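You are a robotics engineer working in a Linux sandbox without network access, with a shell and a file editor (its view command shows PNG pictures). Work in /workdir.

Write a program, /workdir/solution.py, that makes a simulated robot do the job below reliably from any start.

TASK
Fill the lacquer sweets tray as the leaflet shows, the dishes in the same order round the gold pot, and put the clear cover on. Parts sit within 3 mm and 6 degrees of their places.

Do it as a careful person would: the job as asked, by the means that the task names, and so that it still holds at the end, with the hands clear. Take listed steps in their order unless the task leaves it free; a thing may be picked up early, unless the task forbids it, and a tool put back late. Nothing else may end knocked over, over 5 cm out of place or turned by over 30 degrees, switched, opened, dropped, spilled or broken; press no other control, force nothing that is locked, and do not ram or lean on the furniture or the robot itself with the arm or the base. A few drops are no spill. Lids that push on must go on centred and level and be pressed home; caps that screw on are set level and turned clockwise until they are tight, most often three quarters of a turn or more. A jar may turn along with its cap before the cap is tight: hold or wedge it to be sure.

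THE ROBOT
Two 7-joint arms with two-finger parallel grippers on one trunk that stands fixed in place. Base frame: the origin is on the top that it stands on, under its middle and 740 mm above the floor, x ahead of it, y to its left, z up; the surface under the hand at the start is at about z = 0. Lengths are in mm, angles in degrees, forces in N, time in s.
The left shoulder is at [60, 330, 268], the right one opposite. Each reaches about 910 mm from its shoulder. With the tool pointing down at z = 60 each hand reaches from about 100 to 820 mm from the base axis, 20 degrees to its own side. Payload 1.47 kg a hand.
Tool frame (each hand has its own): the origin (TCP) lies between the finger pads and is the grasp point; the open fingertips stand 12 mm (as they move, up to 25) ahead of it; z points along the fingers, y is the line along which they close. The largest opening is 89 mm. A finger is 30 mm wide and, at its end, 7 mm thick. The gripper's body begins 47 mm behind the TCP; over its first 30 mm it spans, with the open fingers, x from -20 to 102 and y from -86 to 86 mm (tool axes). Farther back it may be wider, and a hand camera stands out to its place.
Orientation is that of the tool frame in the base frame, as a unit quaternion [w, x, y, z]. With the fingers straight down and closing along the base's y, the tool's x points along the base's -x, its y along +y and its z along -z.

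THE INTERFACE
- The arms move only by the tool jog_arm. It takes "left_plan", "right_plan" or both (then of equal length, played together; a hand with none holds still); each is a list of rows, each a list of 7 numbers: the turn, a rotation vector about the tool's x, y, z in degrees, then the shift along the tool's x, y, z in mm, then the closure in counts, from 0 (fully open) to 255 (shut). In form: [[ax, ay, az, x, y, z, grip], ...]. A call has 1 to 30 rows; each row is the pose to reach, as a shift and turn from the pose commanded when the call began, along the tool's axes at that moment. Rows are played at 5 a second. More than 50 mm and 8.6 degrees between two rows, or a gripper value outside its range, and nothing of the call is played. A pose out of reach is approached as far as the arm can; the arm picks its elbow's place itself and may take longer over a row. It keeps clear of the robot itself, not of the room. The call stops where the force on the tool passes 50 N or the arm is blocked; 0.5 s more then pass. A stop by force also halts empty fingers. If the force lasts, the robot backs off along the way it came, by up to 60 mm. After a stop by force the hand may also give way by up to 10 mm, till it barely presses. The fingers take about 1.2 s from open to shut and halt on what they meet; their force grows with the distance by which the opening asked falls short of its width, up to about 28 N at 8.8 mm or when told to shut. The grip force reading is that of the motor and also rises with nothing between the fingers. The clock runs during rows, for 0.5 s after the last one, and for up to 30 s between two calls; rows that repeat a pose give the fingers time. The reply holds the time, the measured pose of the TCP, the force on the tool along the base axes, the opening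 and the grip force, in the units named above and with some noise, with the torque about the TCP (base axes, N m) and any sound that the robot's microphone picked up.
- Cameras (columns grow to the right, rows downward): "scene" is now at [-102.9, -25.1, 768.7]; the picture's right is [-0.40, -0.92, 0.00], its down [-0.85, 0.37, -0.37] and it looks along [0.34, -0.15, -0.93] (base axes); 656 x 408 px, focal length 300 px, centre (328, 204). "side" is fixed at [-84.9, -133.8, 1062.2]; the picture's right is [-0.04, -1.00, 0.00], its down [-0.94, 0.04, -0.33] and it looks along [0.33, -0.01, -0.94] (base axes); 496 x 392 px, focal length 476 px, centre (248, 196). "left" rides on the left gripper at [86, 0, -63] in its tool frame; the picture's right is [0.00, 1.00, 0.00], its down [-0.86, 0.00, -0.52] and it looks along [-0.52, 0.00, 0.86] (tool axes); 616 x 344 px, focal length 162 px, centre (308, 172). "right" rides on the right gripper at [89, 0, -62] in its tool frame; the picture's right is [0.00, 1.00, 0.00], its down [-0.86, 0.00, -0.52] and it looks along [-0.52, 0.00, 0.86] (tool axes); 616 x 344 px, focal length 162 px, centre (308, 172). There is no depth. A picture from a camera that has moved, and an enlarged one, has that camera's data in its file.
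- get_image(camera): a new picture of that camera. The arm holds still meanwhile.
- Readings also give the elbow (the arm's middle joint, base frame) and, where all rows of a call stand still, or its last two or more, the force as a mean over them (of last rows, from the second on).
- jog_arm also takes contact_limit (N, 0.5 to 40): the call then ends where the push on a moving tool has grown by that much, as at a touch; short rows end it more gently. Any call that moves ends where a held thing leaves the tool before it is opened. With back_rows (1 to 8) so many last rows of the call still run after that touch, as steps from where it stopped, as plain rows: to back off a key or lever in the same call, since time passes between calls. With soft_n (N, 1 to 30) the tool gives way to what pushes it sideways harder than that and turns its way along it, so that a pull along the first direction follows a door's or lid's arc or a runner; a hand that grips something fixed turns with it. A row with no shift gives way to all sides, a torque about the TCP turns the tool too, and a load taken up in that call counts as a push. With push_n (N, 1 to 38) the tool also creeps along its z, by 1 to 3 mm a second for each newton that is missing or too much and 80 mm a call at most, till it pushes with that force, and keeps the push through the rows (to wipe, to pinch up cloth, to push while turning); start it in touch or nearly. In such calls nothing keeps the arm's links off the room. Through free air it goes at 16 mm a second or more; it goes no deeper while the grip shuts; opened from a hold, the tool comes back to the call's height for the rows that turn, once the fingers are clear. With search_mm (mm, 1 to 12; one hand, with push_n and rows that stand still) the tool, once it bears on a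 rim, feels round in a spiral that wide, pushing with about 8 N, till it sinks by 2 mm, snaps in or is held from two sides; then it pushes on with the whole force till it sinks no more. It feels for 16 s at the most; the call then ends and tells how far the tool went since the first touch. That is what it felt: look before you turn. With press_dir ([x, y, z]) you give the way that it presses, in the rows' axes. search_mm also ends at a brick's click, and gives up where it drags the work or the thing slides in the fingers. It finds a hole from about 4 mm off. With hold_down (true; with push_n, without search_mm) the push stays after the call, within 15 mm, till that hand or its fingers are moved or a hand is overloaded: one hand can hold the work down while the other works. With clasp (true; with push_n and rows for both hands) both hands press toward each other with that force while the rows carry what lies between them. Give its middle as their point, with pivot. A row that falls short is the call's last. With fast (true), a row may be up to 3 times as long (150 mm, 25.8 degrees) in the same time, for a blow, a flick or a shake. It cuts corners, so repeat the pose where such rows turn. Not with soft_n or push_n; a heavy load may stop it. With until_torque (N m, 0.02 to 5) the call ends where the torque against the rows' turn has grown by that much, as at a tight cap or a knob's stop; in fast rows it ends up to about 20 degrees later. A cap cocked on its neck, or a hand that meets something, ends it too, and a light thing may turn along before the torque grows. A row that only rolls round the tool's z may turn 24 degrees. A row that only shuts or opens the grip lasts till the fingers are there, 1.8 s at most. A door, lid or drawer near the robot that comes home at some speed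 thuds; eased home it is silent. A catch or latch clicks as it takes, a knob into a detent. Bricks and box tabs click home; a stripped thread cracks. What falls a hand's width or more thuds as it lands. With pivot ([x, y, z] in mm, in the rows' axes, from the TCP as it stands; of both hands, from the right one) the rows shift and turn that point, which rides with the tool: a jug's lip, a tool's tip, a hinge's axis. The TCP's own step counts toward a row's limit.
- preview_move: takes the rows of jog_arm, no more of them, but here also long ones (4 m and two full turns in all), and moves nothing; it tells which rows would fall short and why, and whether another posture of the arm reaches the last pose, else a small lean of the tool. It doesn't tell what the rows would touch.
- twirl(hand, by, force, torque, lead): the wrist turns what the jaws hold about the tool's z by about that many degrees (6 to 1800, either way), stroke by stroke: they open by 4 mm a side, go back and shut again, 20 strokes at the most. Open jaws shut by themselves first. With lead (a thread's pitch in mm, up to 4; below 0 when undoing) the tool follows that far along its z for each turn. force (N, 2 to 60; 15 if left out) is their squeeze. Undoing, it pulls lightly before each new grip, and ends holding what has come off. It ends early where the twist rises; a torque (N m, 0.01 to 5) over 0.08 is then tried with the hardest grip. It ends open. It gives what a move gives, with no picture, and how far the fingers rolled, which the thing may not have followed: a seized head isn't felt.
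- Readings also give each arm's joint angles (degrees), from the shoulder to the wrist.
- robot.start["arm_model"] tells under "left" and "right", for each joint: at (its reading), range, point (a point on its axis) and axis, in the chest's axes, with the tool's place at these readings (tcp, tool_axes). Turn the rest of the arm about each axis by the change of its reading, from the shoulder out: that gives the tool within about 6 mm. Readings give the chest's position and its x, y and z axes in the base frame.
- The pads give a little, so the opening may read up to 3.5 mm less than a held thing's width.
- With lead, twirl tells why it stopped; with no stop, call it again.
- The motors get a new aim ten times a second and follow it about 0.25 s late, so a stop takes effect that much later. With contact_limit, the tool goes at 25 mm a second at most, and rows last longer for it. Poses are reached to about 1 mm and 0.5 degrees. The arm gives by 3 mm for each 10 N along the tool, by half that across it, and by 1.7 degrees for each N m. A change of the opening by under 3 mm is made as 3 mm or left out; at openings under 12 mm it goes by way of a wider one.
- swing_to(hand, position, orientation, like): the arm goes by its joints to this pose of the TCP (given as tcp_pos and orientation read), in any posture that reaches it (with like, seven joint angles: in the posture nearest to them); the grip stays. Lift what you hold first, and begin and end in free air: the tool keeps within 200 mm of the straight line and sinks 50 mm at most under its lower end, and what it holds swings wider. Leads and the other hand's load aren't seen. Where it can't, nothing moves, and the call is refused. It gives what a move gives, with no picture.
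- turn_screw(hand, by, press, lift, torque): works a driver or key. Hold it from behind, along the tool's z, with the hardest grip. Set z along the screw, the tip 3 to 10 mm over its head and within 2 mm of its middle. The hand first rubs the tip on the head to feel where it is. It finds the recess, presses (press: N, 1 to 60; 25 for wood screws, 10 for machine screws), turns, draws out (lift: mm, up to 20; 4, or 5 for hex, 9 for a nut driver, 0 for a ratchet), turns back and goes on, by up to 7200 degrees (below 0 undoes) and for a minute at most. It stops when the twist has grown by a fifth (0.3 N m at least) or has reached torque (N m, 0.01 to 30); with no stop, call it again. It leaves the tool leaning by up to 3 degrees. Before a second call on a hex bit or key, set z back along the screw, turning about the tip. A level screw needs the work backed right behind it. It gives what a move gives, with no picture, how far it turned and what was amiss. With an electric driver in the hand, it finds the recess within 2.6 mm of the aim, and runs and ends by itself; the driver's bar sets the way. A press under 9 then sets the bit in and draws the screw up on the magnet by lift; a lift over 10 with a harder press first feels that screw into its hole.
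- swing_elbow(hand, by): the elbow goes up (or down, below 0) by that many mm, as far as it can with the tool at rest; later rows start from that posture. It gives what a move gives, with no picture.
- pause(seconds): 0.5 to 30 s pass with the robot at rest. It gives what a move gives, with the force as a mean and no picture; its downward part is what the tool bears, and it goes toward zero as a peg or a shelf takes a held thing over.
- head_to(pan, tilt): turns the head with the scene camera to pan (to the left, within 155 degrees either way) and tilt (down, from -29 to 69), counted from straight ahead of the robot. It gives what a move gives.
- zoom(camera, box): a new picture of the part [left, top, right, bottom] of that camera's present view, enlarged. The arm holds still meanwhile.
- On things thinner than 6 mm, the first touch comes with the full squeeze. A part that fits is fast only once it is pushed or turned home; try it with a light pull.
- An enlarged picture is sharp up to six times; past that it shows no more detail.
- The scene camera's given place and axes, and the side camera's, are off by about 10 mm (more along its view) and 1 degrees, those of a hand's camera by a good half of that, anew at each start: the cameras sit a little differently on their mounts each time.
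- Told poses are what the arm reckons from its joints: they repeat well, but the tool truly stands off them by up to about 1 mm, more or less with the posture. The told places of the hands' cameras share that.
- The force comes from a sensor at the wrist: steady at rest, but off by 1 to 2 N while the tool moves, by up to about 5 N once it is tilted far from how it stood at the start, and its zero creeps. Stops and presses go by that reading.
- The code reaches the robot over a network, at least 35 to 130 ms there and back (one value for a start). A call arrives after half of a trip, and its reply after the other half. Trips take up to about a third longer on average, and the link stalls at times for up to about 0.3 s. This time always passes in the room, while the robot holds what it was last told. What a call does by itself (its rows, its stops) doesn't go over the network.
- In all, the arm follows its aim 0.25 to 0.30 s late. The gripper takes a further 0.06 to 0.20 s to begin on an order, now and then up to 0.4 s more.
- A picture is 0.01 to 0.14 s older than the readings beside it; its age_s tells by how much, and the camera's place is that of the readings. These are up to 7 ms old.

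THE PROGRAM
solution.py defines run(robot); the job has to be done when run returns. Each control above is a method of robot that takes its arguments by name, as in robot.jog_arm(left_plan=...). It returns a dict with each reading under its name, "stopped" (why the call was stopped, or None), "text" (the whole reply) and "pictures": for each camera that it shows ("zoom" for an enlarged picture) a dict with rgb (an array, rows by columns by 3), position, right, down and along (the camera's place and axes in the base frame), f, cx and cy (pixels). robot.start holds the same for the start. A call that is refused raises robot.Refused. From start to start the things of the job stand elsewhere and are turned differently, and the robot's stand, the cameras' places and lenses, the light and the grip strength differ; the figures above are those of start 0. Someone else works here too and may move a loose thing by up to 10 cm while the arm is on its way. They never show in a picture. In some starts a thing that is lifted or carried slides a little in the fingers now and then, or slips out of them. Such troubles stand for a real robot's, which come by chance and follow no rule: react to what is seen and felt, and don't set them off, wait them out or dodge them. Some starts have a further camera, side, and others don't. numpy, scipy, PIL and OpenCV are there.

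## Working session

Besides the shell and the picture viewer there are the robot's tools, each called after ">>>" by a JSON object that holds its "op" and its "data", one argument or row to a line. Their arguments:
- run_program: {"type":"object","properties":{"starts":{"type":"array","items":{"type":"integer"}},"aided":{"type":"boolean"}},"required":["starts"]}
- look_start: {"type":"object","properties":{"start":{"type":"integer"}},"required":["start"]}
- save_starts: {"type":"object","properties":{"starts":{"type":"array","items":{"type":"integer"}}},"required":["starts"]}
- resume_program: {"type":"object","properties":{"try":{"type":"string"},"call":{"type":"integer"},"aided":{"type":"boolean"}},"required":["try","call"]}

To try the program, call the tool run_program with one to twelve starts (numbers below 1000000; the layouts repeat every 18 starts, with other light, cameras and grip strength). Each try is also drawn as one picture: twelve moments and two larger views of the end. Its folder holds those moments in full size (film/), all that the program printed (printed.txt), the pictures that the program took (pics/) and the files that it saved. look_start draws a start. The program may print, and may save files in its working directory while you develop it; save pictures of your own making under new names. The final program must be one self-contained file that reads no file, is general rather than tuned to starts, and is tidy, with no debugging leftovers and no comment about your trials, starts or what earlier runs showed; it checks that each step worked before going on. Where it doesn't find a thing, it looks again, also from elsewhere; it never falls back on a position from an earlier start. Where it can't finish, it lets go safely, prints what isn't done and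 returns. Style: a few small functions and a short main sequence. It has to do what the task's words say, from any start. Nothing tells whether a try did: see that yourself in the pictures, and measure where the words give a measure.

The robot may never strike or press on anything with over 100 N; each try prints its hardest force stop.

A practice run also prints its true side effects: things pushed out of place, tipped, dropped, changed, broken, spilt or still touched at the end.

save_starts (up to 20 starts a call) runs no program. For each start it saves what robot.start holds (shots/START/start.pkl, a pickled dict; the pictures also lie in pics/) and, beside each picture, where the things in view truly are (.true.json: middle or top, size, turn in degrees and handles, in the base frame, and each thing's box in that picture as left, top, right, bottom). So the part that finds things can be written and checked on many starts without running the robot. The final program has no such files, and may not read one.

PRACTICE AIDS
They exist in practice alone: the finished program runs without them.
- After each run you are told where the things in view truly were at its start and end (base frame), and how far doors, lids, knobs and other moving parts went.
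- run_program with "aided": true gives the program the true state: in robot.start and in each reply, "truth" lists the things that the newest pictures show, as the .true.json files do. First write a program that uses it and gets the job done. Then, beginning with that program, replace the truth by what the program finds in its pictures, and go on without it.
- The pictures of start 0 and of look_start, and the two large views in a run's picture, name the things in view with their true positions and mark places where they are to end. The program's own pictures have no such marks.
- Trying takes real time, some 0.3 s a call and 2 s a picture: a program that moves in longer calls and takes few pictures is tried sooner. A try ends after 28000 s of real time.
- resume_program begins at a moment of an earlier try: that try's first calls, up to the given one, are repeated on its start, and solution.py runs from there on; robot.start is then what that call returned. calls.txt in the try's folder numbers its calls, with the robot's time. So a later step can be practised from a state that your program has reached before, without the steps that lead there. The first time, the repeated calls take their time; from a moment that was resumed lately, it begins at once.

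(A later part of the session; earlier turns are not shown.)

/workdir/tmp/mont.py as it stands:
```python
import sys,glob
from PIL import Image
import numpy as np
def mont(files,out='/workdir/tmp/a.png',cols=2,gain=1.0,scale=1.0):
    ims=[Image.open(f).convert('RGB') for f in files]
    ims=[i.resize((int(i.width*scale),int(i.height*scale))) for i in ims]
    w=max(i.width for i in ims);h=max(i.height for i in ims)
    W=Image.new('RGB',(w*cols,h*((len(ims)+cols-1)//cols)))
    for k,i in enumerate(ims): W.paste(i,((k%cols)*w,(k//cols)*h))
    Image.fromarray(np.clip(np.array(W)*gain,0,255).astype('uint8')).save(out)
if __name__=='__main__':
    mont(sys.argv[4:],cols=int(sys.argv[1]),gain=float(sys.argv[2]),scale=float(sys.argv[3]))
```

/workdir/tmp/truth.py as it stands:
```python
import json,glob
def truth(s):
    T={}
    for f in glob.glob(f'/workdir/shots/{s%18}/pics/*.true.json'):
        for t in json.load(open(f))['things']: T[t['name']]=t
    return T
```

```bash
cd /workdir; head -8 runs/006_start0/printed.txt; python3 - <<'E'
import re,collections
D=collections.OrderedDict()
for l in open('/workdir/runs/006_start0/printed.txt'):
    w=l.split()
    if len(w)>7 and w[5] in('left','right'):
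        k=tuple(w[:5])
        if 'fall short' not in l: c='OK'
        elif 'another posture' in l: c='alt'
        elif 'turned by' in l: c='lean'+re.search(r'turned by (\[.*?\])',l).group(1).replace('.0','').replace(' ','')
        elif 'no clear' in l: c='NO'
        else: c='?'
        D.setdefault(k,[]).append(c)
for k,v in D.items(): print(' '.join(k),v)
E
```

```text
0 orange 31.0 200.0 -103.0 left 90 {'stopped': None, 'left hand would fall short': "row 1, 2 (row 1: the arm would meet the robot's body; short by 175.0 mm and 6.0 degrees; no clear posture reaches the last pose from here; it does with the tool turned by [25.0, 16.0, 0.0] degrees about the base axes)"} "left hand would fall short: row 1, 2 (row 1: the arm would meet the robot's body; short by 175.0 mm and 6.0 degrees; no clear posture reaches the last pose from here; it does with the tool turned by [25.0, 16.0, 0.0] degrees about the base axes)"
0 orange 31.0 200.0 -103.0 left -90 {'stopped': None, 'left hand would fall short': "row 1, 2 (row 1: the arm would meet the robot's body; short by 229.0 mm and 98.0 degrees; no clear posture reaches the last pose from here; it does with the tool turned by [29.0, -7.0, 0.0] degrees about the base axes)"} "left hand would fall short: row 1, 2 (row 1: the arm would meet the robot's body; short by 229.0 mm and 98.0 degrees; no clear posture reaches the last pose from here; it does with the tool turned by [29.0, -7.0, 0.0] degrees about the base axes)"
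0 orange 31.0 200.0 -103.0 right 90 {'stopped': None, 'right hand would fall short': 'row 1, 2 (row 1: the arm would meet the other arm; short by 46.0 mm and 1.0 degrees; no clear posture reaches the last pose from here; it does with the tool turned by [15.0, -3.0, 0.0] degrees about the base axes)'} 'right hand would fall short: row 1, 2 (row 1: the arm would meet the other arm; short by 46.0 mm and 1.0 degrees; no clear posture reaches the last pose from here; it does with the tool turned by [15.0, -3.0, 0.0] degrees about the base axes)'
0 orange 31.0 200.0 -103.0 right -90 {'stopped': None, 'right hand would fall short': 'row 1, 2 (row 1: joint 1, 7 at its end (1 is at the shoulder); short by 169.0 mm and 39.0 degrees; no clear posture reaches the last pose from here; it does with the tool turned by [15.0, -3.0, 0.0] degrees about the base axes)'} 'right hand would fall short: row 1, 2 (row 1: joint 1, 7 at its end (1 is at the shoulder); short by 169.0 mm and 39.0 degrees; no clear posture reaches the last pose from here; it does with the tool turned by [15.0, -3.0, 0.0] degrees about the base axes)'
0 yellow 147.0 19.0 130.0 left 90 {'stopped': None, 'left hand would fall short': 'row 1, 2 (row 1: joint 1, 7 at its end (1 is at the shoulder); short by 21.0 mm and 6.0 degrees; another posture of the arm reaches the last pose)'} 'left hand would fall short: row 1, 2 (row 1: joint 1, 7 at its end (1 is at the shoulder); short by 21.0 mm and 6.0 degrees; another posture of the arm reaches the last pose)'
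0 yellow 147.0 19.0 130.0 left -90 {'stopped': None, 'every row is in reach': ''} 'every row is in reach'
0 yellow 147.0 19.0 130.0 right 90 {'stopped': None, 'every row is in reach': ''} 'every row is in reach'
0 yellow 147.0 19.0 130.0 right -90 {'stopped': None, 'every row is in reach': ''} 'every row is in reach'
0 orange 31.0 200.0 -103.0 ['lean[25,16,0]', 'lean[29,-7,0]', 'lean[15,-3,0]', 'lean[15,-3,0]']
0 yellow 147.0 19.0 130.0 ['alt', 'OK', 'OK', 'OK']
1 white 166.0 212.0 -97.0 ['alt', 'alt', 'OK', 'alt']
1 orange 145.0 110.0 -128.0 ['OK', 'OK', 'OK', 'alt']
2 pink 90.0 -159.0 20.0 ['OK', 'OK', 'alt', 'alt']
2 yellow 140.0 -30.0 82.0 ['OK', 'OK', 'alt', 'OK']
3 yellow 72.0 218.0 -145.0 ['lean[30,-5,0]', 'lean[9,-12,0]', 'lean[30,-5,0]', 'lean[3,15,0]']
3 purple 97.0 111.0 -1.0 ['OK', 'alt', 'alt', 'OK']
4 red 68.0 118.0 165.0 ['alt', 'alt', 'OK', 'OK']
4 white 165.0 280.0 -28.0 ['NO', 'NO', 'NO', 'NO']
5 white 182.0 313.0 176.0 ['NO', 'NO', 'NO', 'NO']
5 orange 139.0 2.0 -30.0 ['OK', 'OK', 'OK', 'OK']
5 purple 161.0 110.0 -21.0 ['OK', 'OK', 'OK', 'OK']
6 red 55.0 191.0 1.0 ['alt', 'lean[21,22,0]', 'alt', 'lean[21,22,0]']
6 orange 228.0 -54.0 -2.0 ['OK', 'OK', 'OK', 'OK']
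6 pink 129.0 -63.0 -162.0 ['OK', 'OK', 'OK', 'OK']
6 yellow 107.0 50.0 173.0 ['OK', 'OK', 'OK', 'alt']
7 white 93.0 -96.0 -74.0 ['OK', 'alt', 'OK', 'OK']
7 orange 215.0 3.0 -13.0 ['OK', 'OK', 'OK', 'OK']
7 yellow 194.0 108.0 -166.0 ['OK', 'OK', 'OK', 'alt']
7 purple 102.0 132.0 167.0 ['OK', 'alt', 'OK', 'OK']
8 white 168.0 161.0 90.0 ['alt', 'OK', 'OK', 'OK']
8 yellow 196.0 65.0 113.0 ['alt', 'OK', 'OK', 'OK']
9 white 147.0 208.0 97.0 ['alt', 'alt', 'OK', 'OK']
9 blue 121.0 32.0 -124.0 ['OK', 'OK', 'OK', 'alt']
10 white 117.0 -89.0 51.0 ['OK', 'OK', 'alt', 'OK']
11 white 114.0 165.0 -98.0 ['OK', 'alt', 'OK', 'alt']
11 orange 198.0 -49.0 8.0 ['OK', 'OK', 'OK', 'OK']
11 yellow 101.0 -5.0 170.0 ['lean[5,30,0]', 'lean[-17,25,0]', 'lean[5,30,0]', 'lean[5,30,0]']
11 purple 192.0 53.0 2.0 ['OK', 'OK', 'OK', 'OK']
12 green 117.0 169.0 -123.0 ['alt', 'alt', 'alt', 'alt']
12 orange 181.0 8.0 -67.0 ['OK', 'alt', 'OK', 'OK']
13 yellow 111.0 150.0 53.0 ['alt', 'alt', 'alt', 'OK']
14 white 145.0 213.0 -132.0 ['lean[-2,30,0]', 'alt', 'lean[15,1,0]', 'alt']
14 yellow 163.0 17.0 66.0 ['OK', 'OK', 'alt', 'OK']
15 red 143.0 44.0 7.0 ['OK', 'OK', 'OK', 'OK']
15 white 167.0 160.0 96.0 ['alt', 'OK', 'OK', 'OK']
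16 white 150.0 51.0 -151.0 ['OK', 'OK', 'OK', 'OK']
17 orange 204.0 250.0 11.0 ['alt', 'alt', 'alt', 'OK']
17 yellow 90.0 440.0 151.0 ['lean[-7,-13,0]', 'lean[-29,-8,0]', 'NO', 'NO']
17 purple -7.0 192.0 26.0 ['alt', 'alt', 'lean[7,-13,0]', 'lean[5,14,0]']
```

```bash
cd /workdir; cat > tmp/head.py <<'E'
import numpy as np, pickle
from scipy.spatial.transform import Rotation as Rot
def down(yaw,lean=0):
    return Rot.from_euler('z',yaw,degrees=True).as_matrix()@np.diag([-1.,1,-1])@Rot.from_euler('y',lean,degrees=True).as_matrix()
def quat(R):
    q=Rot.from_matrix(R).as_quat(); return [float(q[3]),*map(float,q[:3])]
def mat(q): return Rot.from_quat([*q[1:],q[0]]).as_matrix()
def proj(p,P):
    q=np.asarray(P)-p['position']; z=q@p['along']
    return np.stack([p['f']*(q@p['right'])/z+p['cx'],p['f']*(q@p['down'])/z+p['cy']],-1)
def row(st,hand,pos,R,g=0):
    R0=mat(st[hand+'_orientation']); p0=np.array(st[hand+'_tcp_pos'])
    return [*Rot.from_matrix(R0.T@R).as_rotvec(degrees=True),*(R0.T@(np.array(pos)-p0)),g]
class X:
    def __init__(s,robot): s.r=robot; s.st=robot.start; s.log=[]
    def swing(s,hand,pos,R,**k):
        s.st=s.r.swing_to(hand=hand,position=pos,orientation=quat(R),**k); return s.st
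    def go(s,hand,pos,R,g=0,step=30,**k):
        w=np.array(row(s.st,hand,pos,R,g)); n=int(max(1,np.ceil(np.linalg.norm(w[:3])/8),np.ceil(np.linalg.norm(w[3:6])/step)))
        rows=[[*(w[:6]*(i+1)/n),g] for i in range(n)]
        s.st=s.r.jog_arm(**{hand+'_plan':rows},**k); return s.st
    def look(s,hand,targets):
        st=s.st=s.r.pause(seconds=0.5)
        r=s.r.get_image(camera=hand); p=r['pictures'][hand]; s.log.append((hand,None,r,st))
        for name,c,rad,h in targets:
            z0=c[2] if len(c)>2 else 0
            P=np.array([[c[0]+rad*np.cos(a),c[1]+rad*np.sin(a),z] for a in np.arange(16)*np.pi/8 for z in (z0,z0+h)])
            uv=proj(p,P); lo=np.maximum(uv.min(0),0); hi=np.minimum(uv.max(0),[616,344])
            try: r=s.r.zoom(camera=hand,box=[int(lo[0]),int(lo[1]),int(hi[0]),int(hi[1])]); s.log.append((hand,name,r,st))
            except s.r.Refused as e: print(name,e)
E
cat tmp/head.py > solution.py; cat >> solution.py <<'E'
def run(robot):
    x=X(robot)
    # start 5: tray 335,-108; cover 332,-440; pot 509,415
    x.swing('left',[300,400,330],down(0))
    tray=('tray',(335,-108),125,26); cover=('cover',(332,-440),125,74); knob=('knob',(332,-440,45),25,35); pot=('pot',(509,415),52,55)
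    x.swing('right',[335,-250,250],down(-90))
    x.go('right',[335,-108,150],down(-90)); x.look('right',[tray])
    for yaw in (-135,-180,-225,-270,-315):
        x.go('right',[335,-108,150],down(yaw)); x.look('right',[tray])
    x.go('right',[335,-108,200],down(-270))
    x.go('right',[335,-250,200],down(-270))
    x.go('right',[335,-250,130],down(-270,-25)); print(x.st['right_tcp_pos']); x.look('right',[tray,('edge',(335,-215),35,26)])
    x.go('right',[335,-250,200],down(-180))
    x.go('right',[335,-270,200],down(-90))
    x.go('right',[335,-290,110],down(-90,-30)); x.look('right',[cover,knob,('edge',(332,-335),35,55)])
    x.go('right',[332,-440,170],down(-90)); x.look('right',[cover,knob])
    x.go('right',[332,-440,170],down(-180)); x.look('right',[cover,knob])
    x.go('right',[332,-440,170],down(-270)); x.look('right',[cover,knob])
    x.go('right',[300,-260,170],down(-270))
    for g in (0,100,255):
        x.go('right',[230,-270,45],down(-270),g=g)
        x.go('right',[230,-270,45],down(-270),g=g)
        r=x.go('right',[230,-270,5],down(-270),g=g,step=2,contact_limit=3)
        print('touch',g,r['stopped'],r['right_tcp_pos'],r['right_wrist_force'],r['right_grip_width'])
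        r=x.st=robot.pause(seconds=0.5); print(r['right_tcp_pos'],r['right_wrist_force'])
    x.go('right',[230,-270,200],down(-270),g=80)
    x.swing('left',[509,415,250],down(90))
    x.go('left',[509,415,120],down(90)); x.look('left',[pot])
    x.go('left',[509,415,120],down(180)); x.look('left',[pot])
    x.go('left',[509,415,180],down(90))
    x.go('left',[509,340,95],down(90,-30)); x.look('left',[pot])
    x.go('left',[400,200,220],down(90))
    x.go('left',[350,100,220],down(90))
    # look at the other gripper
    x.go('right',[335,-100,200],down(-180),g=80)
    x.go('left',[350,130,220],down(180))
    x.go('left',[335,130,200],down(270,0)) 
    x.look('left',[])
    pickle.dump(x.log,open('log.pkl','wb'))
E
python3 - <<'E'
import sys; sys.path.insert(0,'/workdir/tmp')
from head import *
for l in (0,-30): R=down(0,l); print(R@[86,0,-63], R@[-.52,0,.86])
E
```

```text
[-86.   0.  63.] [ 0.52  0.   -0.86]
[-105.97818473    0.           11.55960044] [ 0.88033321  0.         -0.48478185]
```

```bash
cd /workdir; python3 - <<'E'
s=open('solution.py').read()
s=s.replace("[300,-260,170],down(-270)","[300,-260,170],down(-180)").replace("[230,-270,45],down(-270)","[230,-270,45],down(-180)").replace("[230,-270,5],down(-270)","[230,-270,5],down(-180)").replace("[230,-270,200],down(-270)","[230,-270,200],down(-180)")
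s=s.replace("[335,-100,200],down(-180),g=80","[335,-100,170],down(-270),g=80").replace("x.go('left',[335,130,200],down(270,0)) ","x.go('left',[335,130,220],down(270,0)); x.go('left',[335,60,200],down(270,-45))").replace("x.look('left',[])","x.look('left',[('grip',(335,-100,140),90,130)])")
open('solution.py','w').write(s)
E
```

```text
(no output)
```

>>> {"op": "run_program", "data": {
  "starts": [5],
  "aided": true
}}

```text
start 5: the program ran to its end; ended at 106 s after 93 calls; force stops 0; side effects: none; picture: runs/007_start5/film.png
truly, at the start (base frame, mm): lacquer sweets tray middle [335.0, -108.0, 13.0], turned -101.0 degrees; red date dish middle [375.0, 359.0, 18.0], turned -89.0 degrees; white melon seed dish middle [182.0, 313.0, 18.0], turned 176.0 degrees; green pumpkin seed dish middle [443.0, 199.0, 18.0], turned -180.0 degrees; orange kumquat dish middle [139.0, 2.0, 18.0], turned -30.0 degrees; blue lotus seed dish middle [461.0, 87.0, 18.0], turned 1.0 degrees; pink peanut dish middle [338.0, 130.0, 18.0], turned -157.0 degrees; yellow walnut dish middle [284.0, 236.0, 18.0], turned -14.0 degrees; purple raisin dish middle [161.0, 110.0, 18.0], turned -21.0 degrees; gold candy pot middle [509.0, 415.0, 28.0], turned -122.0 degrees; clear cover middle [332.0, -440.0, 37.0], turned 38.0 degrees; leaflet middle [617.0, -79.0, 133.0], turned -90.0 degrees; battery candle middle [380.0, 435.0, 37.0], turned 90.0 degrees
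truly, at the end (base frame, mm): lacquer sweets tray middle [335.0, -108.0, 13.0], turned -101.0 degrees; red date dish middle [375.0, 359.0, 18.0], turned -89.0 degrees; white melon seed dish middle [182.0, 313.0, 18.0], turned 176.0 degrees; green pumpkin seed dish middle [443.0, 199.0, 18.0], turned -180.0 degrees; orange kumquat dish middle [139.0, 2.0, 18.0], turned -30.0 degrees; blue lotus seed dish middle [461.0, 87.0, 18.0], turned 1.0 degrees; pink peanut dish middle [338.0, 130.0, 18.0], turned -157.0 degrees; yellow walnut dish middle [284.0, 236.0, 18.0], turned -14.0 degrees; purple raisin dish middle [161.0, 110.0, 18.0], turned -21.0 degrees; gold candy pot middle [509.0, 415.0, 28.0], turned -122.0 degrees; clear cover middle [332.0, -440.0, 37.0], turned 38.0 degrees; leaflet middle [617.0, -79.0, 133.0], turned -90.0 degrees; battery candle middle [380.0, 435.0, 37.0], turned 90.0 degrees; brass thumb nut middle [260.0, 455.0, 9.0], turned 90.0 degrees
[335.9, -250.0, 130.7]
touch 0 stopped in row 19 (right hand): the force on the tool changed by as much as was asked; the commanded pose now lies on the row's line, as far along as the tool got [230.5, -270.5, 12.6] [0.4, -0.3, 0.9] 88.9
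[230.3, -270.3, 12.6] [0.4, -0.3, 0.6]
touch 100 stopped in row 13 (right hand): the force on the tool changed by as much as was asked; the commanded pose now lies on the row's line, as far along as the tool got [229.7, -269.8, 22.4] [0.0, 0.2, 0.9] 53.8
[229.7, -269.8, 22.4] [0.4, 0.0, 0.3]
touch 255 stopped in row 13 (right hand): the force on the tool changed by as much as was asked; the commanded pose now lies on the row's line, as far along as the tool got [230.5, -270.0, 24.3] [-0.3, -0.1, 0.7] 0.0
[230.6, -270.1, 24.3] [0.0, -0.3, 0.3]
```

```bash
cd /workdir; cp runs/007_start5/log.pkl tmp/log7.pkl; python3 - <<'E'
import pickle,sys
from PIL import Image
import numpy as np
L=pickle.load(open('/workdir/tmp/log7.pkl','rb'))
z=[]
for i,(h,n,r,st) in enumerate(L):
    p=list(r['pictures'].values())[0]
    print(i,h,n,p['f'],p['position'])
def m(idx,out):
    ims=[list(L[i][2]['pictures'].values())[0]['rgb'] for i in idx]
    ims=[np.clip(i*(220/np.percentile(i,97)),0,255).astype('uint8') for i in ims]
    Image.fromarray(np.vstack([np.hstack(ims[k:k+2]) for k in range(0,len(ims),2)])).save(out)
m([13,14,16,17,18,33,35,34],'/workdir/tmp/a.png')
E
```

```text
0 right None 162.2 [334.  -22.6 212.8]
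1 right tray 276.2 [334.  -22.6 212.8]
2 right None 162.2 [395.7 -48.3 212.7]
3 right tray 274.9 [395.7 -48.3 212.7]
4 right None 162.2 [ 420.4 -107.3  212.9]
5 right tray 276.2 [ 420.4 -107.3  212.9]
6 right None 162.2 [ 395.1 -167.5  213.3]
7 right tray 274.9 [ 395.1 -167.5  213.3]
8 right None 162.2 [ 335.  -192.9  213. ]
9 right tray 276.2 [ 335. -193.  213.]
10 right None 162.2 [ 274.7 -167.8  212.4]
11 right tray 274.9 [ 274.8 -167.8  212.4]
12 right None 162.2 [ 336.4 -353.5  152.7]
13 right tray 581.2 [ 336.4 -353.5  152.7]
14 right edge 945.7 [ 336.4 -353.5  152.7]
15 right None 162.2 [ 335.6 -184.9  123. ]
16 right cover 526.4 [ 335.6 -184.9  123. ]
17 right knob 1859.9 [ 335.6 -184.9  123. ]
18 right edge 724.6 [ 335.6 -184.9  123. ]
19 right None 162.2 [ 332.  -353.8  233.3]
20 right cover 245.8 [ 332.  -353.8  233.3]
21 right knob 1073.0 [ 332.  -353.8  233.3]
22 right None 162.2 [ 417.1 -440.3  233.5]
23 right cover 244.7 [ 417.1 -440.3  233.5]
24 right knob 1073.0 [ 417.1 -440.3  233.5]
25 right None 162.2 [ 332.1 -524.7  233. ]
26 right cover 244.7 [ 332.1 -524.7  233. ]
27 right knob 1073.0 [ 332.1 -524.7  232.9]
28 left None 162.2 [508.1 328.  183.9]
29 left pot 521.5 [508.1 328.  183.9]
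30 left None 162.2 [595.7 414.4 182.9]
31 left pot 521.5 [595.7 414.4 182.9]
32 left None 162.2 [508.5 234.5 105.9]
33 left pot 706.3 [508.5 234.5 105.9]
34 left None 162.2 [336.2 165.8 184.1]
35 left grip 410.3 [336.2 165.8 184.1]
```

View /workdir/tmp/a.png

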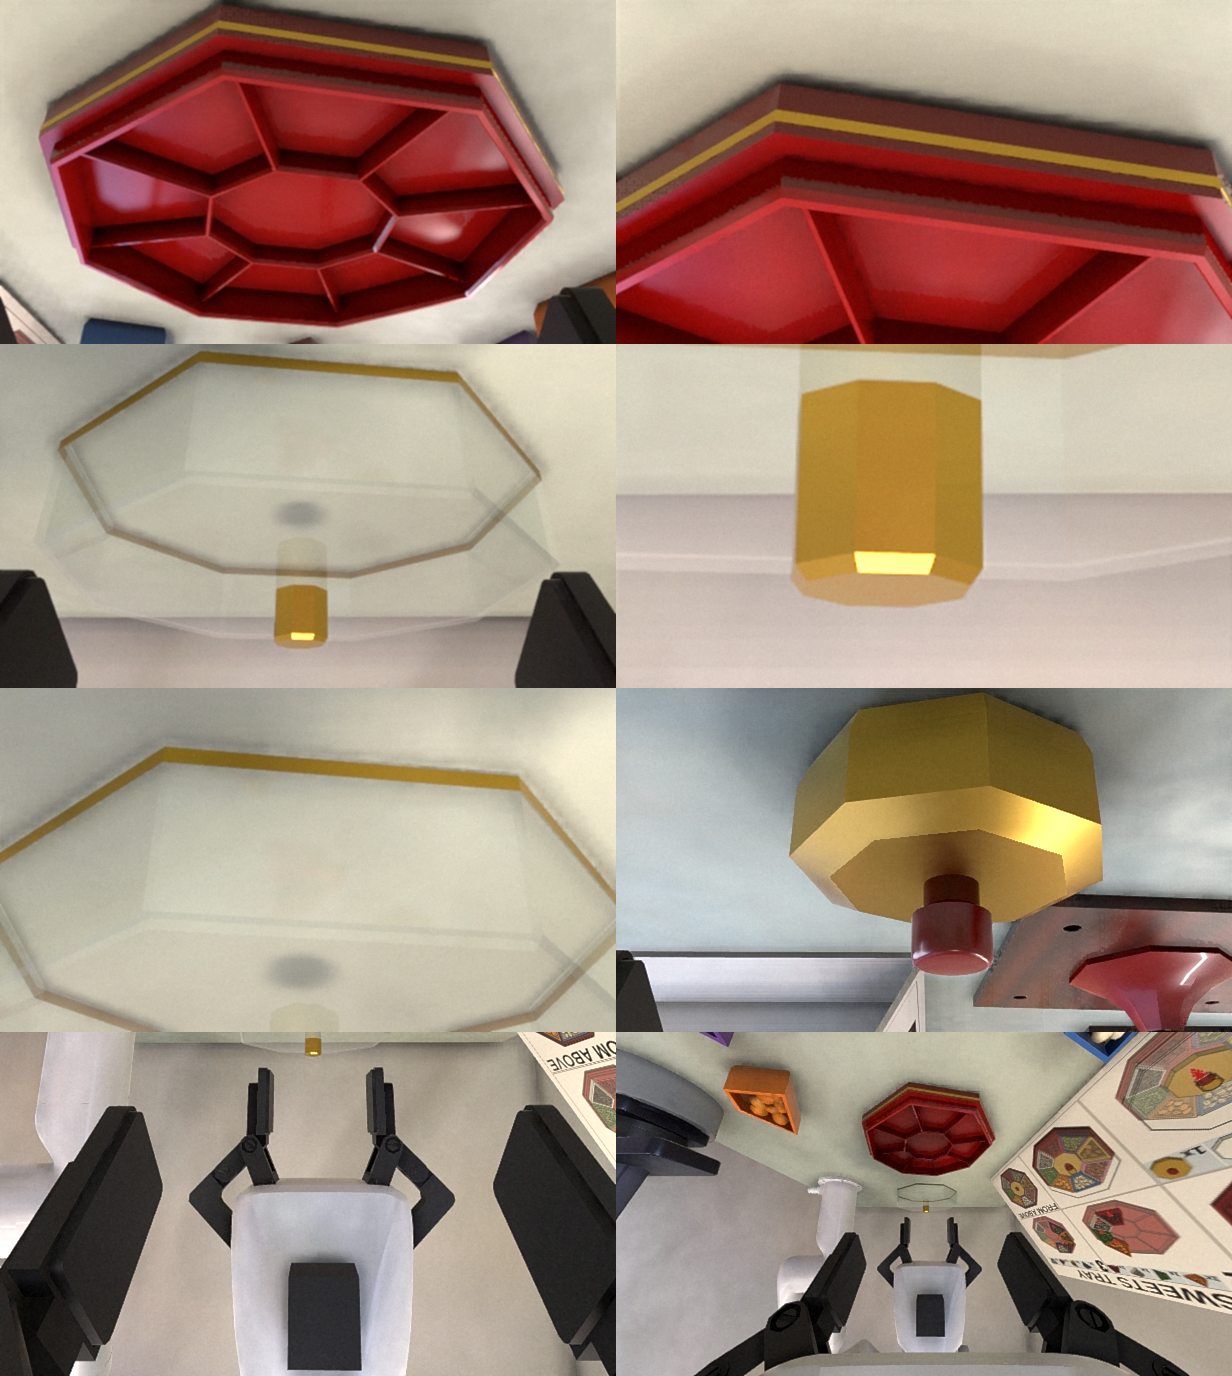

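```bash
cd /workdir; cat > tmp/meas.py <<'E'
import pickle,numpy as np,cv2
from scipy.spatial.transform import Rotation as Rot
from scipy.optimize import least_squares
from scipy.ndimage import gaussian_filter1d
def pic(e): return list(e[2]['pictures'].values())[0]
def cam(p,c):
    R=np.stack([p['right'],p['down'],p['along']],1)
    return p['position']+R@c[:3], R@Rot.from_rotvec(np.radians(c[3:6])).as_matrix()
def proj(p,c,P):
    t,R=cam(p,c); q=(P-t)@R
    return q[...,:2]/q[...,2:]*p['f']+[p['cx'],p['cy']]
def octa(pose,a,z):
    th=np.radians(pose[2]+22.5+45*np.arange(9)); r=a/np.cos(np.pi/8)
    V=np.stack([pose[0]+r*np.cos(th),pose[1]+r*np.sin(th),np.full(9,float(z))],1)
    return np.stack([V[:-1],V[1:]],1)
def trap(pose,inset=0,z=36,L=54,W=76):
    t=np.tan(np.pi/8); x1=L/2-inset; x0=-L/2+inset; w=lambda x: W/2-(L/2-x)*t-inset/np.cos(np.pi/8)
    V=np.array([[x1,-w(x1)],[x1,w(x1)],[x0,w(x0)],[x0,-w(x0)],[x1,-w(x1)]])
    a=np.radians(pose[2]); V=V@np.array([[np.cos(a),np.sin(a)],[-np.sin(a),np.cos(a)]])+pose[:2]
    V=np.c_[V,np.full(5,float(z))]
    return np.stack([V[:-1],V[1:]],1)
def samp(p,uv):
    return cv2.remap(p['rgb'].astype('f'),(uv[...,0]-.5).astype('f'),(uv[...,1]-.5).astype('f'),cv2.INTER_LINEAR,borderMode=cv2.BORDER_REPLICATE)
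def measure(p,c,segs,reach,n=4):
    out=[]
    for i,(A,B) in enumerate(segs):
        for k in range(n):
            t=.1+.8*(k+np.linspace(0,1,11))/n
            uv=proj(p,c,A+t[:,None]*(B-A)); d=uv[-1]-uv[0]; d/=np.linalg.norm(d); nn=np.array([-d[1],d[0]])
            if (uv<5).any() or (uv>np.array(p['rgb'].shape[1::-1])-5).any(): continue
            s=np.arange(-reach-1,reach+1.01,.25)
            prof=samp(p,uv[:,None]+s[None,:,None]*nn).mean(0)
            g=np.linalg.norm(gaussian_filter1d(prof,2.5,axis=0,order=1),axis=1)*4
            j=np.argmax(g*np.exp(-.5*(s/reach)**2))
            if abs(s[j])>reach or g[j]<1.5: continue
            out.append((i,t[5],uv[5]+s[j]*nn,nn))
    return out
def resid(p,c,segs,M):
    if not M: return np.zeros(0)
    i=np.array([m[0] for m in M]);t=np.array([m[1] for m in M]);uv=np.array([m[2] for m in M]);n=np.array([m[3] for m in M])
    return ((proj(p,c,segs[i,0]+t[:,None]*(segs[i,1]-segs[i,0]))-uv)*n).sum(1)
def draw(p,c,segs,sc=2):
    im=cv2.resize(np.clip(p['rgb']*(220/np.percentile(p['rgb'],97)),0,255).astype('uint8'),None,fx=sc,fy=sc,interpolation=cv2.INTER_CUBIC)
    for A,B in segs:
        for t in np.linspace(0,1,12):
            u=proj(p,c,A+t*(B-A))*sc
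            if np.abs(u).max()<5000: cv2.circle(im,(int(u[0]),int(u[1])),1,(0,255,255),-1)
    return im
def fit(pics,model,x0,prior,reaches):
    x=np.array(x0,float)
    for reach in reaches:
        Ms=[measure(p,x[:6],model(x,p,k),reach) for k,p in enumerate(pics)]
        f=lambda y: np.concatenate([resid(p,y[:6],model(y,p,k),M) for k,(p,M) in enumerate(zip(pics,Ms))]+[(y-x0)/prior*.3])
        r=least_squares(f,x,loss='cauchy',f_scale=max(.4,reach/6)); x=r.x
    print('n',len(r.fun),'med',np.median(abs(r.fun)),'in',np.mean(abs(r.fun)<.7)); return x
E
cat > tmp/m1.py <<'E'
from meas import *
np.set_printoptions(precision=2,suppress=True,linewidth=150)
L=pickle.load(open('log7.pkl','rb'))
pics=[pic(L[i]) for i in (1,3,5,7,9,11,13)]
# chroma only
cp=[]
for p in pics:
    f=p['rgb'].astype('f'); ch=np.clip((f[...,0]-f[...,1])/(f[...,0]+f[...,1]+20),0,.25)*600
    cp.append(dict(p,rgb=np.dstack([ch]*3)))
def sil(x,p,k):
    S=np.stack([octa(x[6:9],109,0),octa(x[6:9],x[9],x[10]),octa(x[6:9],x[11],26)])
    t,_=cam(p,x0[:6]); n=np.stack([np.cos(np.radians(x0[8]+45*np.arange(1,9))),np.sin(np.radians(x0[8]+45*np.arange(1,9)))],1)
    d=((S[:,:,0,:2]-t[:2])*n).sum(-1)/(t[2]-S[:,:,0,2])
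    return S[d.argmax(0),np.arange(8)]
x0=np.array([0,0,0,0,0,0,335,-108,-101,109,17,104.]); pr=np.array([5,5,5,.6,.6,.6,5,5,5,.3,3,2])
x=fit(cp[:6],sil,x0,pr,[15,10,6,3,2]); print(x)
cv2.imwrite('a.png',np.vstack([draw(pics[k],x[:6],np.vstack([octa(x[6:9],109,0),octa(x[6:9],x[9],x[10]),octa(x[6:9],x[11],26)])) for k in (0,6)])[...,::-1])
np.save('x1.npy',x)
E
cd tmp; python3 m1.py
```

```text
n 204 med 0.229109557937043 in 0.9607843137254902
[   5.57    6.76    4.33   -0.18   -0.12   -0.7   334.65 -108.16 -100.21  109.05   18.26  104.42]
```

View /workdir/tmp/a.png

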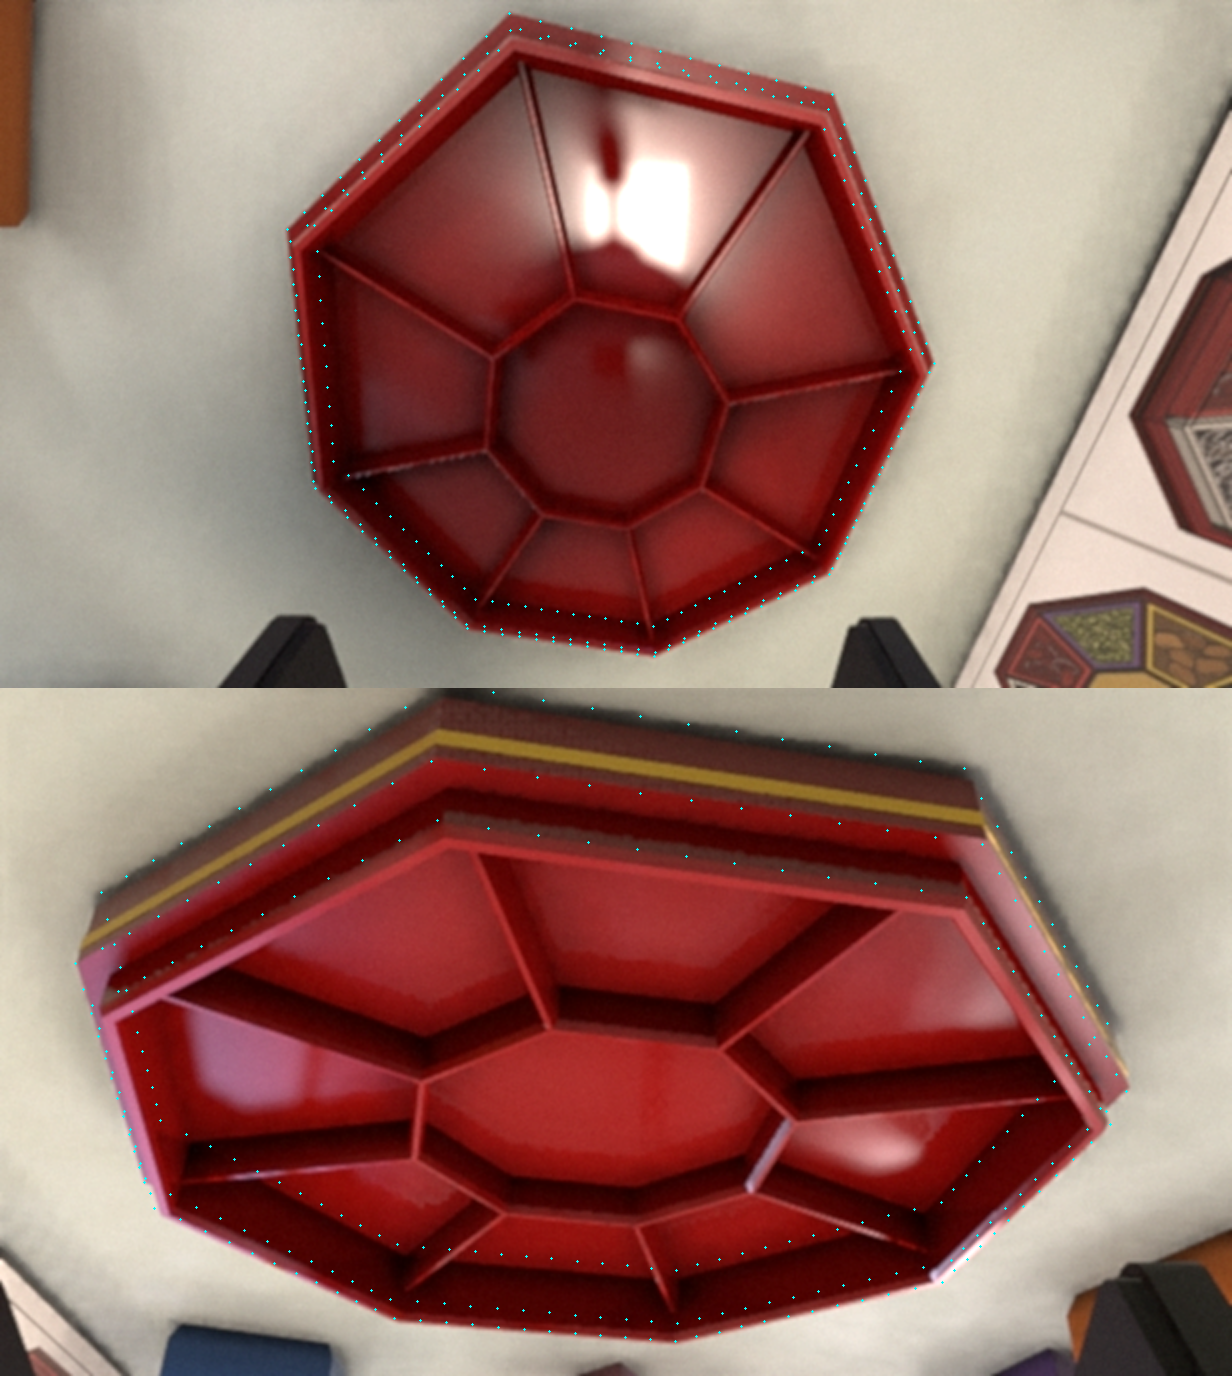

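```bash
cd /workdir/tmp; cat > m2.py <<'E'
from meas import *
np.set_printoptions(precision=2,suppress=True,linewidth=150)
L=pickle.load(open('log7.pkl','rb'))
x=np.load('x1.npy')
def heat(pics,c,pose,A,Z):
    H=np.zeros((len(Z),len(A)));N=H.copy()+1e-6
    for p in pics:
        f=cv2.GaussianBlur(np.sqrt(p['rgb'].astype('f')+5),(0,0),.6); gx=cv2.Sobel(f,cv2.CV_32F,1,0); gy=cv2.Sobel(f,cv2.CV_32F,0,1)
        for k in range(8):
            th=np.radians(pose[2]+45*k); n=np.array([np.cos(th),np.sin(th),0]); t=np.array([-n[1],n[0],0])
            acc=0;ok=1
            for s in np.linspace(-.3,.3,21):
                P=np.array([*pose[:2],0])+A[None,:,None]*(n+s*t)+Z[:,None,None]*np.array([0,0,1.])
                uv=proj(p,c,P); d=proj(p,c,P+t)-uv; d/=np.linalg.norm(d,axis=-1,keepdims=True)
                ok=ok*((uv>2)&(uv<[614,342])).all(-1)
                acc=acc+samp(dict(rgb=gx),uv)*-d[...,1:]+samp(dict(rgb=gy),uv)*d[...,:1]
            H+=np.sqrt(np.linalg.norm(acc,axis=-1))*ok;N+=ok
    return H/N
def show(H,A,Z,sc=4):
    im=cv2.applyColorMap(cv2.resize((255*(H-H.min())/(H.max()-H.min())).astype('uint8')[::-1],None,fx=sc,fy=sc),cv2.COLORMAP_INFERNO)
    for i,a in enumerate(A):
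        if abs(a%2)<1e-6: cv2.line(im,(i*sc+sc//2,0),(i*sc+sc//2,6),(255,255,255)); cv2.putText(im,str(int(a)),(i*sc-8,18),0,.33,(255,255,255))
    for i,a in enumerate(Z[::-1]):
        if abs(a%2)<1e-6: cv2.line(im,(0,i*sc+sc//2),(6,i*sc+sc//2),(255,255,255)); cv2.putText(im,str(int(a)),(8,i*sc+5),0,.33,(255,255,255))
    from scipy.ndimage import maximum_filter
    pk=np.argwhere((H==maximum_filter(H,5))&(H>np.percentile(H,90)))
    print(sorted([(round(H[i,j],1),float(A[j]),float(Z[i])) for i,j in pk])[::-1][:10])
    return im
if __name__=='__main__':
    pics=[pic(L[i]) for i in (1,3,5,7,9,11,13,14)]
    Z=np.arange(-2,32,.25)
    ims=[]
    for A in (np.arange(90,116,.25),np.arange(32,52,.25)):
        ims.append(show(heat(pics,x[:6],x[6:9],A,Z),A,Z,5))
    cv2.imwrite('a.png',np.hstack(ims))
E
python3 m2.py
```

```text
[(np.float64(16.2), 100.5, 28.0), (np.float64(15.2), 108.25, 20.5), (np.float64(14.0), 104.0, 26.0), (np.float64(12.6), 102.75, 24.5), (np.float64(12.3), 103.5, 22.5)]
[(np.float64(12.2), 41.25, 18.75), (np.float64(12.1), 42.5, 15.75), (np.float64(9.5), 46.0, 9.5), (np.float64(9.2), 40.0, 4.25), (np.float64(9.1), 40.5, 2.25), (np.float64(8.8), 42.75, -2.0), (np.float64(8.6), 48.5, 4.0), (np.float64(8.6), 38.0, 25.5)]
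```

View /workdir/tmp/a.png

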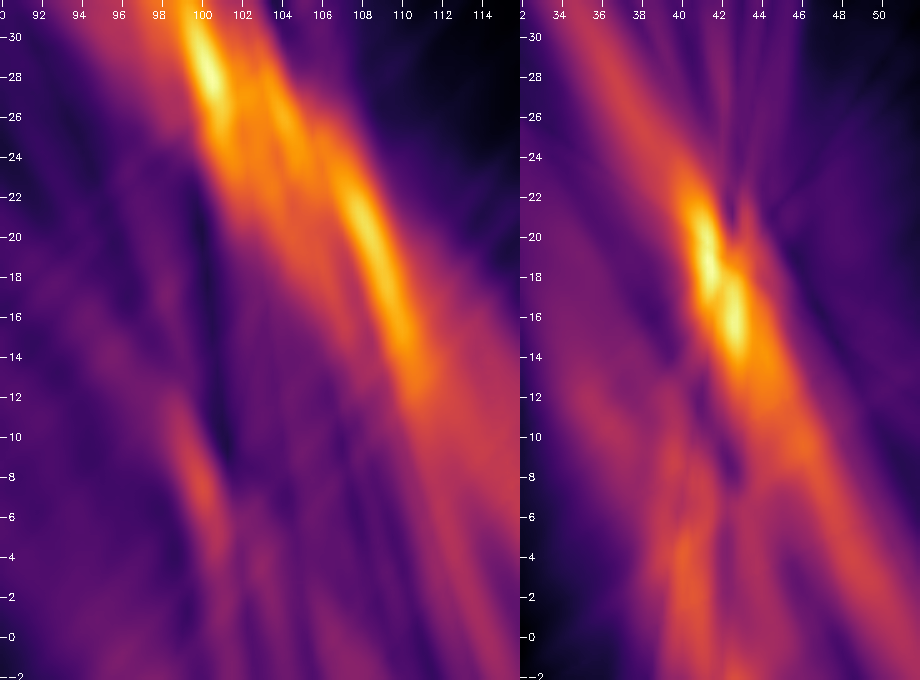

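```bash
cd /workdir/tmp; cat > m3.py <<'E'
from meas import *
from m2 import heat,show
np.set_printoptions(precision=2,suppress=True,linewidth=150)
def chroma(p):
    f=p['rgb'].astype('f'); ch=np.clip((f[...,0]-f[...,1])/(f[...,0]+f[...,1]+20),0,.25)*600
    return dict(p,rgb=np.dstack([ch]*3))
def sil(x,p,k):
    S=np.stack([octa(x[6:9],x[9],0),octa(x[6:9],x[9],x[10]),octa(x[6:9],x[11],26)])
    t,_=cam(p,x0[:6]); n=np.stack([np.cos(np.radians(x0[8]+45*np.arange(1,9))),np.sin(np.radians(x0[8]+45*np.arange(1,9)))],1)
    d=((S[:,:,0,:2]-t[:2])*n).sum(-1)/(t[2]-S[:,:,0,2])
    return S[d.argmax(0),np.arange(8)]
def full(x,p,k):
    return np.vstack([sil(x,p,k),octa(x[6:9],x[12],26)])
L=pickle.load(open('log5.pkl','rb'))
pics=[pic(e) for e in L if e[0]=='right' and e[1]=='tray']
x0=np.array([0,0,0,0,0,0,324,-183,-81,109,18,104.,101]); pr=np.array([5,5,5,.6,.6,.6,5,5,5,.5,3,2,2])
x=fit([chroma(p) for p in pics[:4]],sil,x0,pr,[15,10,6,3,2]); print(x)
x0=x.copy(); x=fit(pics,full,x0,pr,[2,1.5,1.5]); print(x)
Z=np.arange(-2,32,.25); ims=[]
for A in (np.arange(90,116,.25),np.arange(32,52,.25)):
    ims.append(show(heat(pics,x[:6],x[6:9],A,Z),A,Z,5))
cv2.imwrite('a.png',np.hstack(ims))
# left camera with dishes
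D={'red':(366,199,-172),'white':(279,201,4),'purple':(272,92,-72),'pink':(305,-4,179),'green':(485,116,-169)}
E=[e for e in L if e[0]=='left' and (e[1] in D or e[1]=='tray')]
names=list(D)
tp=x[6:13].copy()
def model(y,p,k):
    n=E[k][1]
    if n=='tray': return sil(np.r_[y[:6],tp],p,k)
    i=names.index(n); ps=y[10+3*i:13+3*i]
    return np.vstack([trap(ps,0,y[9],y[6],y[7]),trap(ps,y[8],y[9],y[6],y[7])])
y0=np.r_[np.zeros(6),54,76,3,36,np.array([D[n] for n in names]).ravel()]
pr=np.r_[5,5,5,.6,.6,.6,1,1,1,.3,[1,1,1]*5]
P=[chroma(pic(e)) if e[1]=='tray' else pic(e) for e in E]
x0=np.r_[np.zeros(6),tp]
y=fit(P[-2:],lambda y,p,k:sil(np.r_[y[:6],tp],p,k),y0[:6],pr[:6],[15,10,6,3,2]); print(y); y0[:6]=y
y=fit(P,model,y0,pr,[6,5,4,3,2,2]); print(y)
np.save('y3.npy',y)
cv2.imwrite('b.png',np.vstack([np.hstack([draw(pic(E[k]),y[:6],model(y,P[k],k),1) for k in (j,j+1)]) for j in (0,2,4)])[...,::-1])
pics=[pic(e) for e in L if e[1]=='pot']
Z=np.arange(-2,42,.25); A=np.arange(24,46,.25)
E
python3 m3.py; python3 mont.py 1 1 1 a.png b.png
```

```text
n 141 med 0.179358792220825 in 0.9645390070921985
[  -5.97    9.22   -1.2    -0.15   -0.38   -0.09  323.7  -182.57  -80.84  109.14   16.21  102.71  101.  ]
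n 321 med 0.23222801871719112 in 0.9252336448598131
[  -6.26    8.24   -1.14   -0.2    -0.26   -0.38  323.73 -182.58  -80.56  109.91   14.49  101.5   100.97]
[(np.float64(17.5), 101.0, 25.75), (np.float64(15.8), 109.5, 15.75), (np.float64(14.9), 104.5, 23.5), (np.float64(13.1), 103.0, 24.5), (np.float64(13.1), 98.75, 28.25), (np.float64(12.6), 103.75, 20.5), (np.float64(11.2), 106.25, 15.0), (np.float64(11.0), 95.75, 31.75)]
[(np.float64(13.8), 42.0, 15.0), (np.float64(12.9), 43.0, 12.25), (np.float64(11.2), 44.5, 10.5), (np.float64(11.0), 43.5, 16.25), (np.float64(10.1), 40.5, -2.0), (np.float64(9.2), 44.25, 5.5), (np.float64(8.9), 40.0, 6.0), (np.float64(8.8), 41.25, 4.25)]
n 70 med 0.22189412363242966 in 0.8285714285714286
[ 2.99 -5.79  4.01 -0.2   0.6   0.39]
n 252 med 0.19150844633564418 in 0.8650793650793651
[   2.53   -5.73    4.     -0.19    0.73    0.28   53.39   75.78    3.23   35.57  364.31  198.59 -171.95  278.68  199.92    4.46  270.94   92.17
  -71.73  304.06   -3.9   179.45  483.68  116.65 -169.21]
```

View /workdir/tmp/b.png

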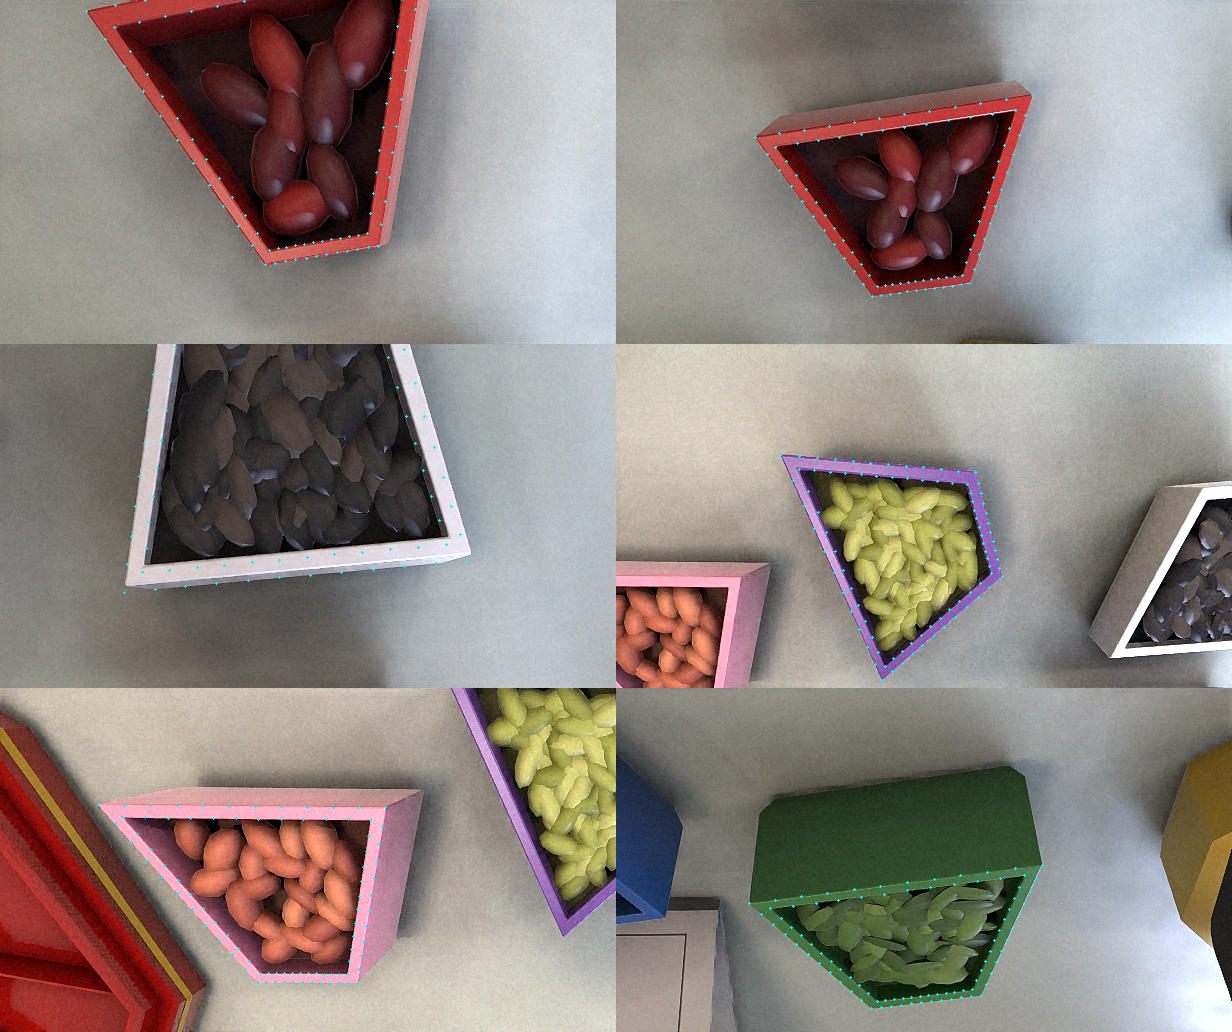

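```bash
cd /workdir/tmp; cat > ortho.py <<'E'
import pickle,numpy as np,cv2,sys
from truth import truth
from meas import *
out=[]
for s in map(int,sys.argv[1:]):
    d=pickle.load(open(f'../shots/{s}/start.pkl','rb')); p=d['pictures']['scene']
    X,Y=np.meshgrid(np.arange(900,-300,-3.),np.arange(1000,-1000,-3.),indexing='ij')
    im=cv2.remap(p['rgb'],*proj(p,np.zeros(6),np.dstack([X,Y,X*0])).astype('f').transpose(2,0,1),cv2.INTER_LINEAR)
    im=np.clip(im*1.4,0,255).astype('uint8')
    for y in range(-1000,1001,200): cv2.putText(im,str(y),(int((1000-y)/3)-12,395),0,.35,(0,255,255)); cv2.line(im,(int((1000-y)/3),378),(int((1000-y)/3),386),(0,255,255))
    for x in range(-200,901,200): cv2.putText(im,str(x),(0,int((900-x)/3)+4),0,.35,(0,255,255))
    cv2.putText(im,str(s),(30,20),0,.7,(0,255,255))
    out.append(im)
cv2.imwrite('a.png',np.vstack([np.hstack(out[i:i+2]) for i in range(0,len(out),2)])[...,::-1])
E
python3 ortho.py 17 4 3 16 11 6
```

```text
(no output)
```

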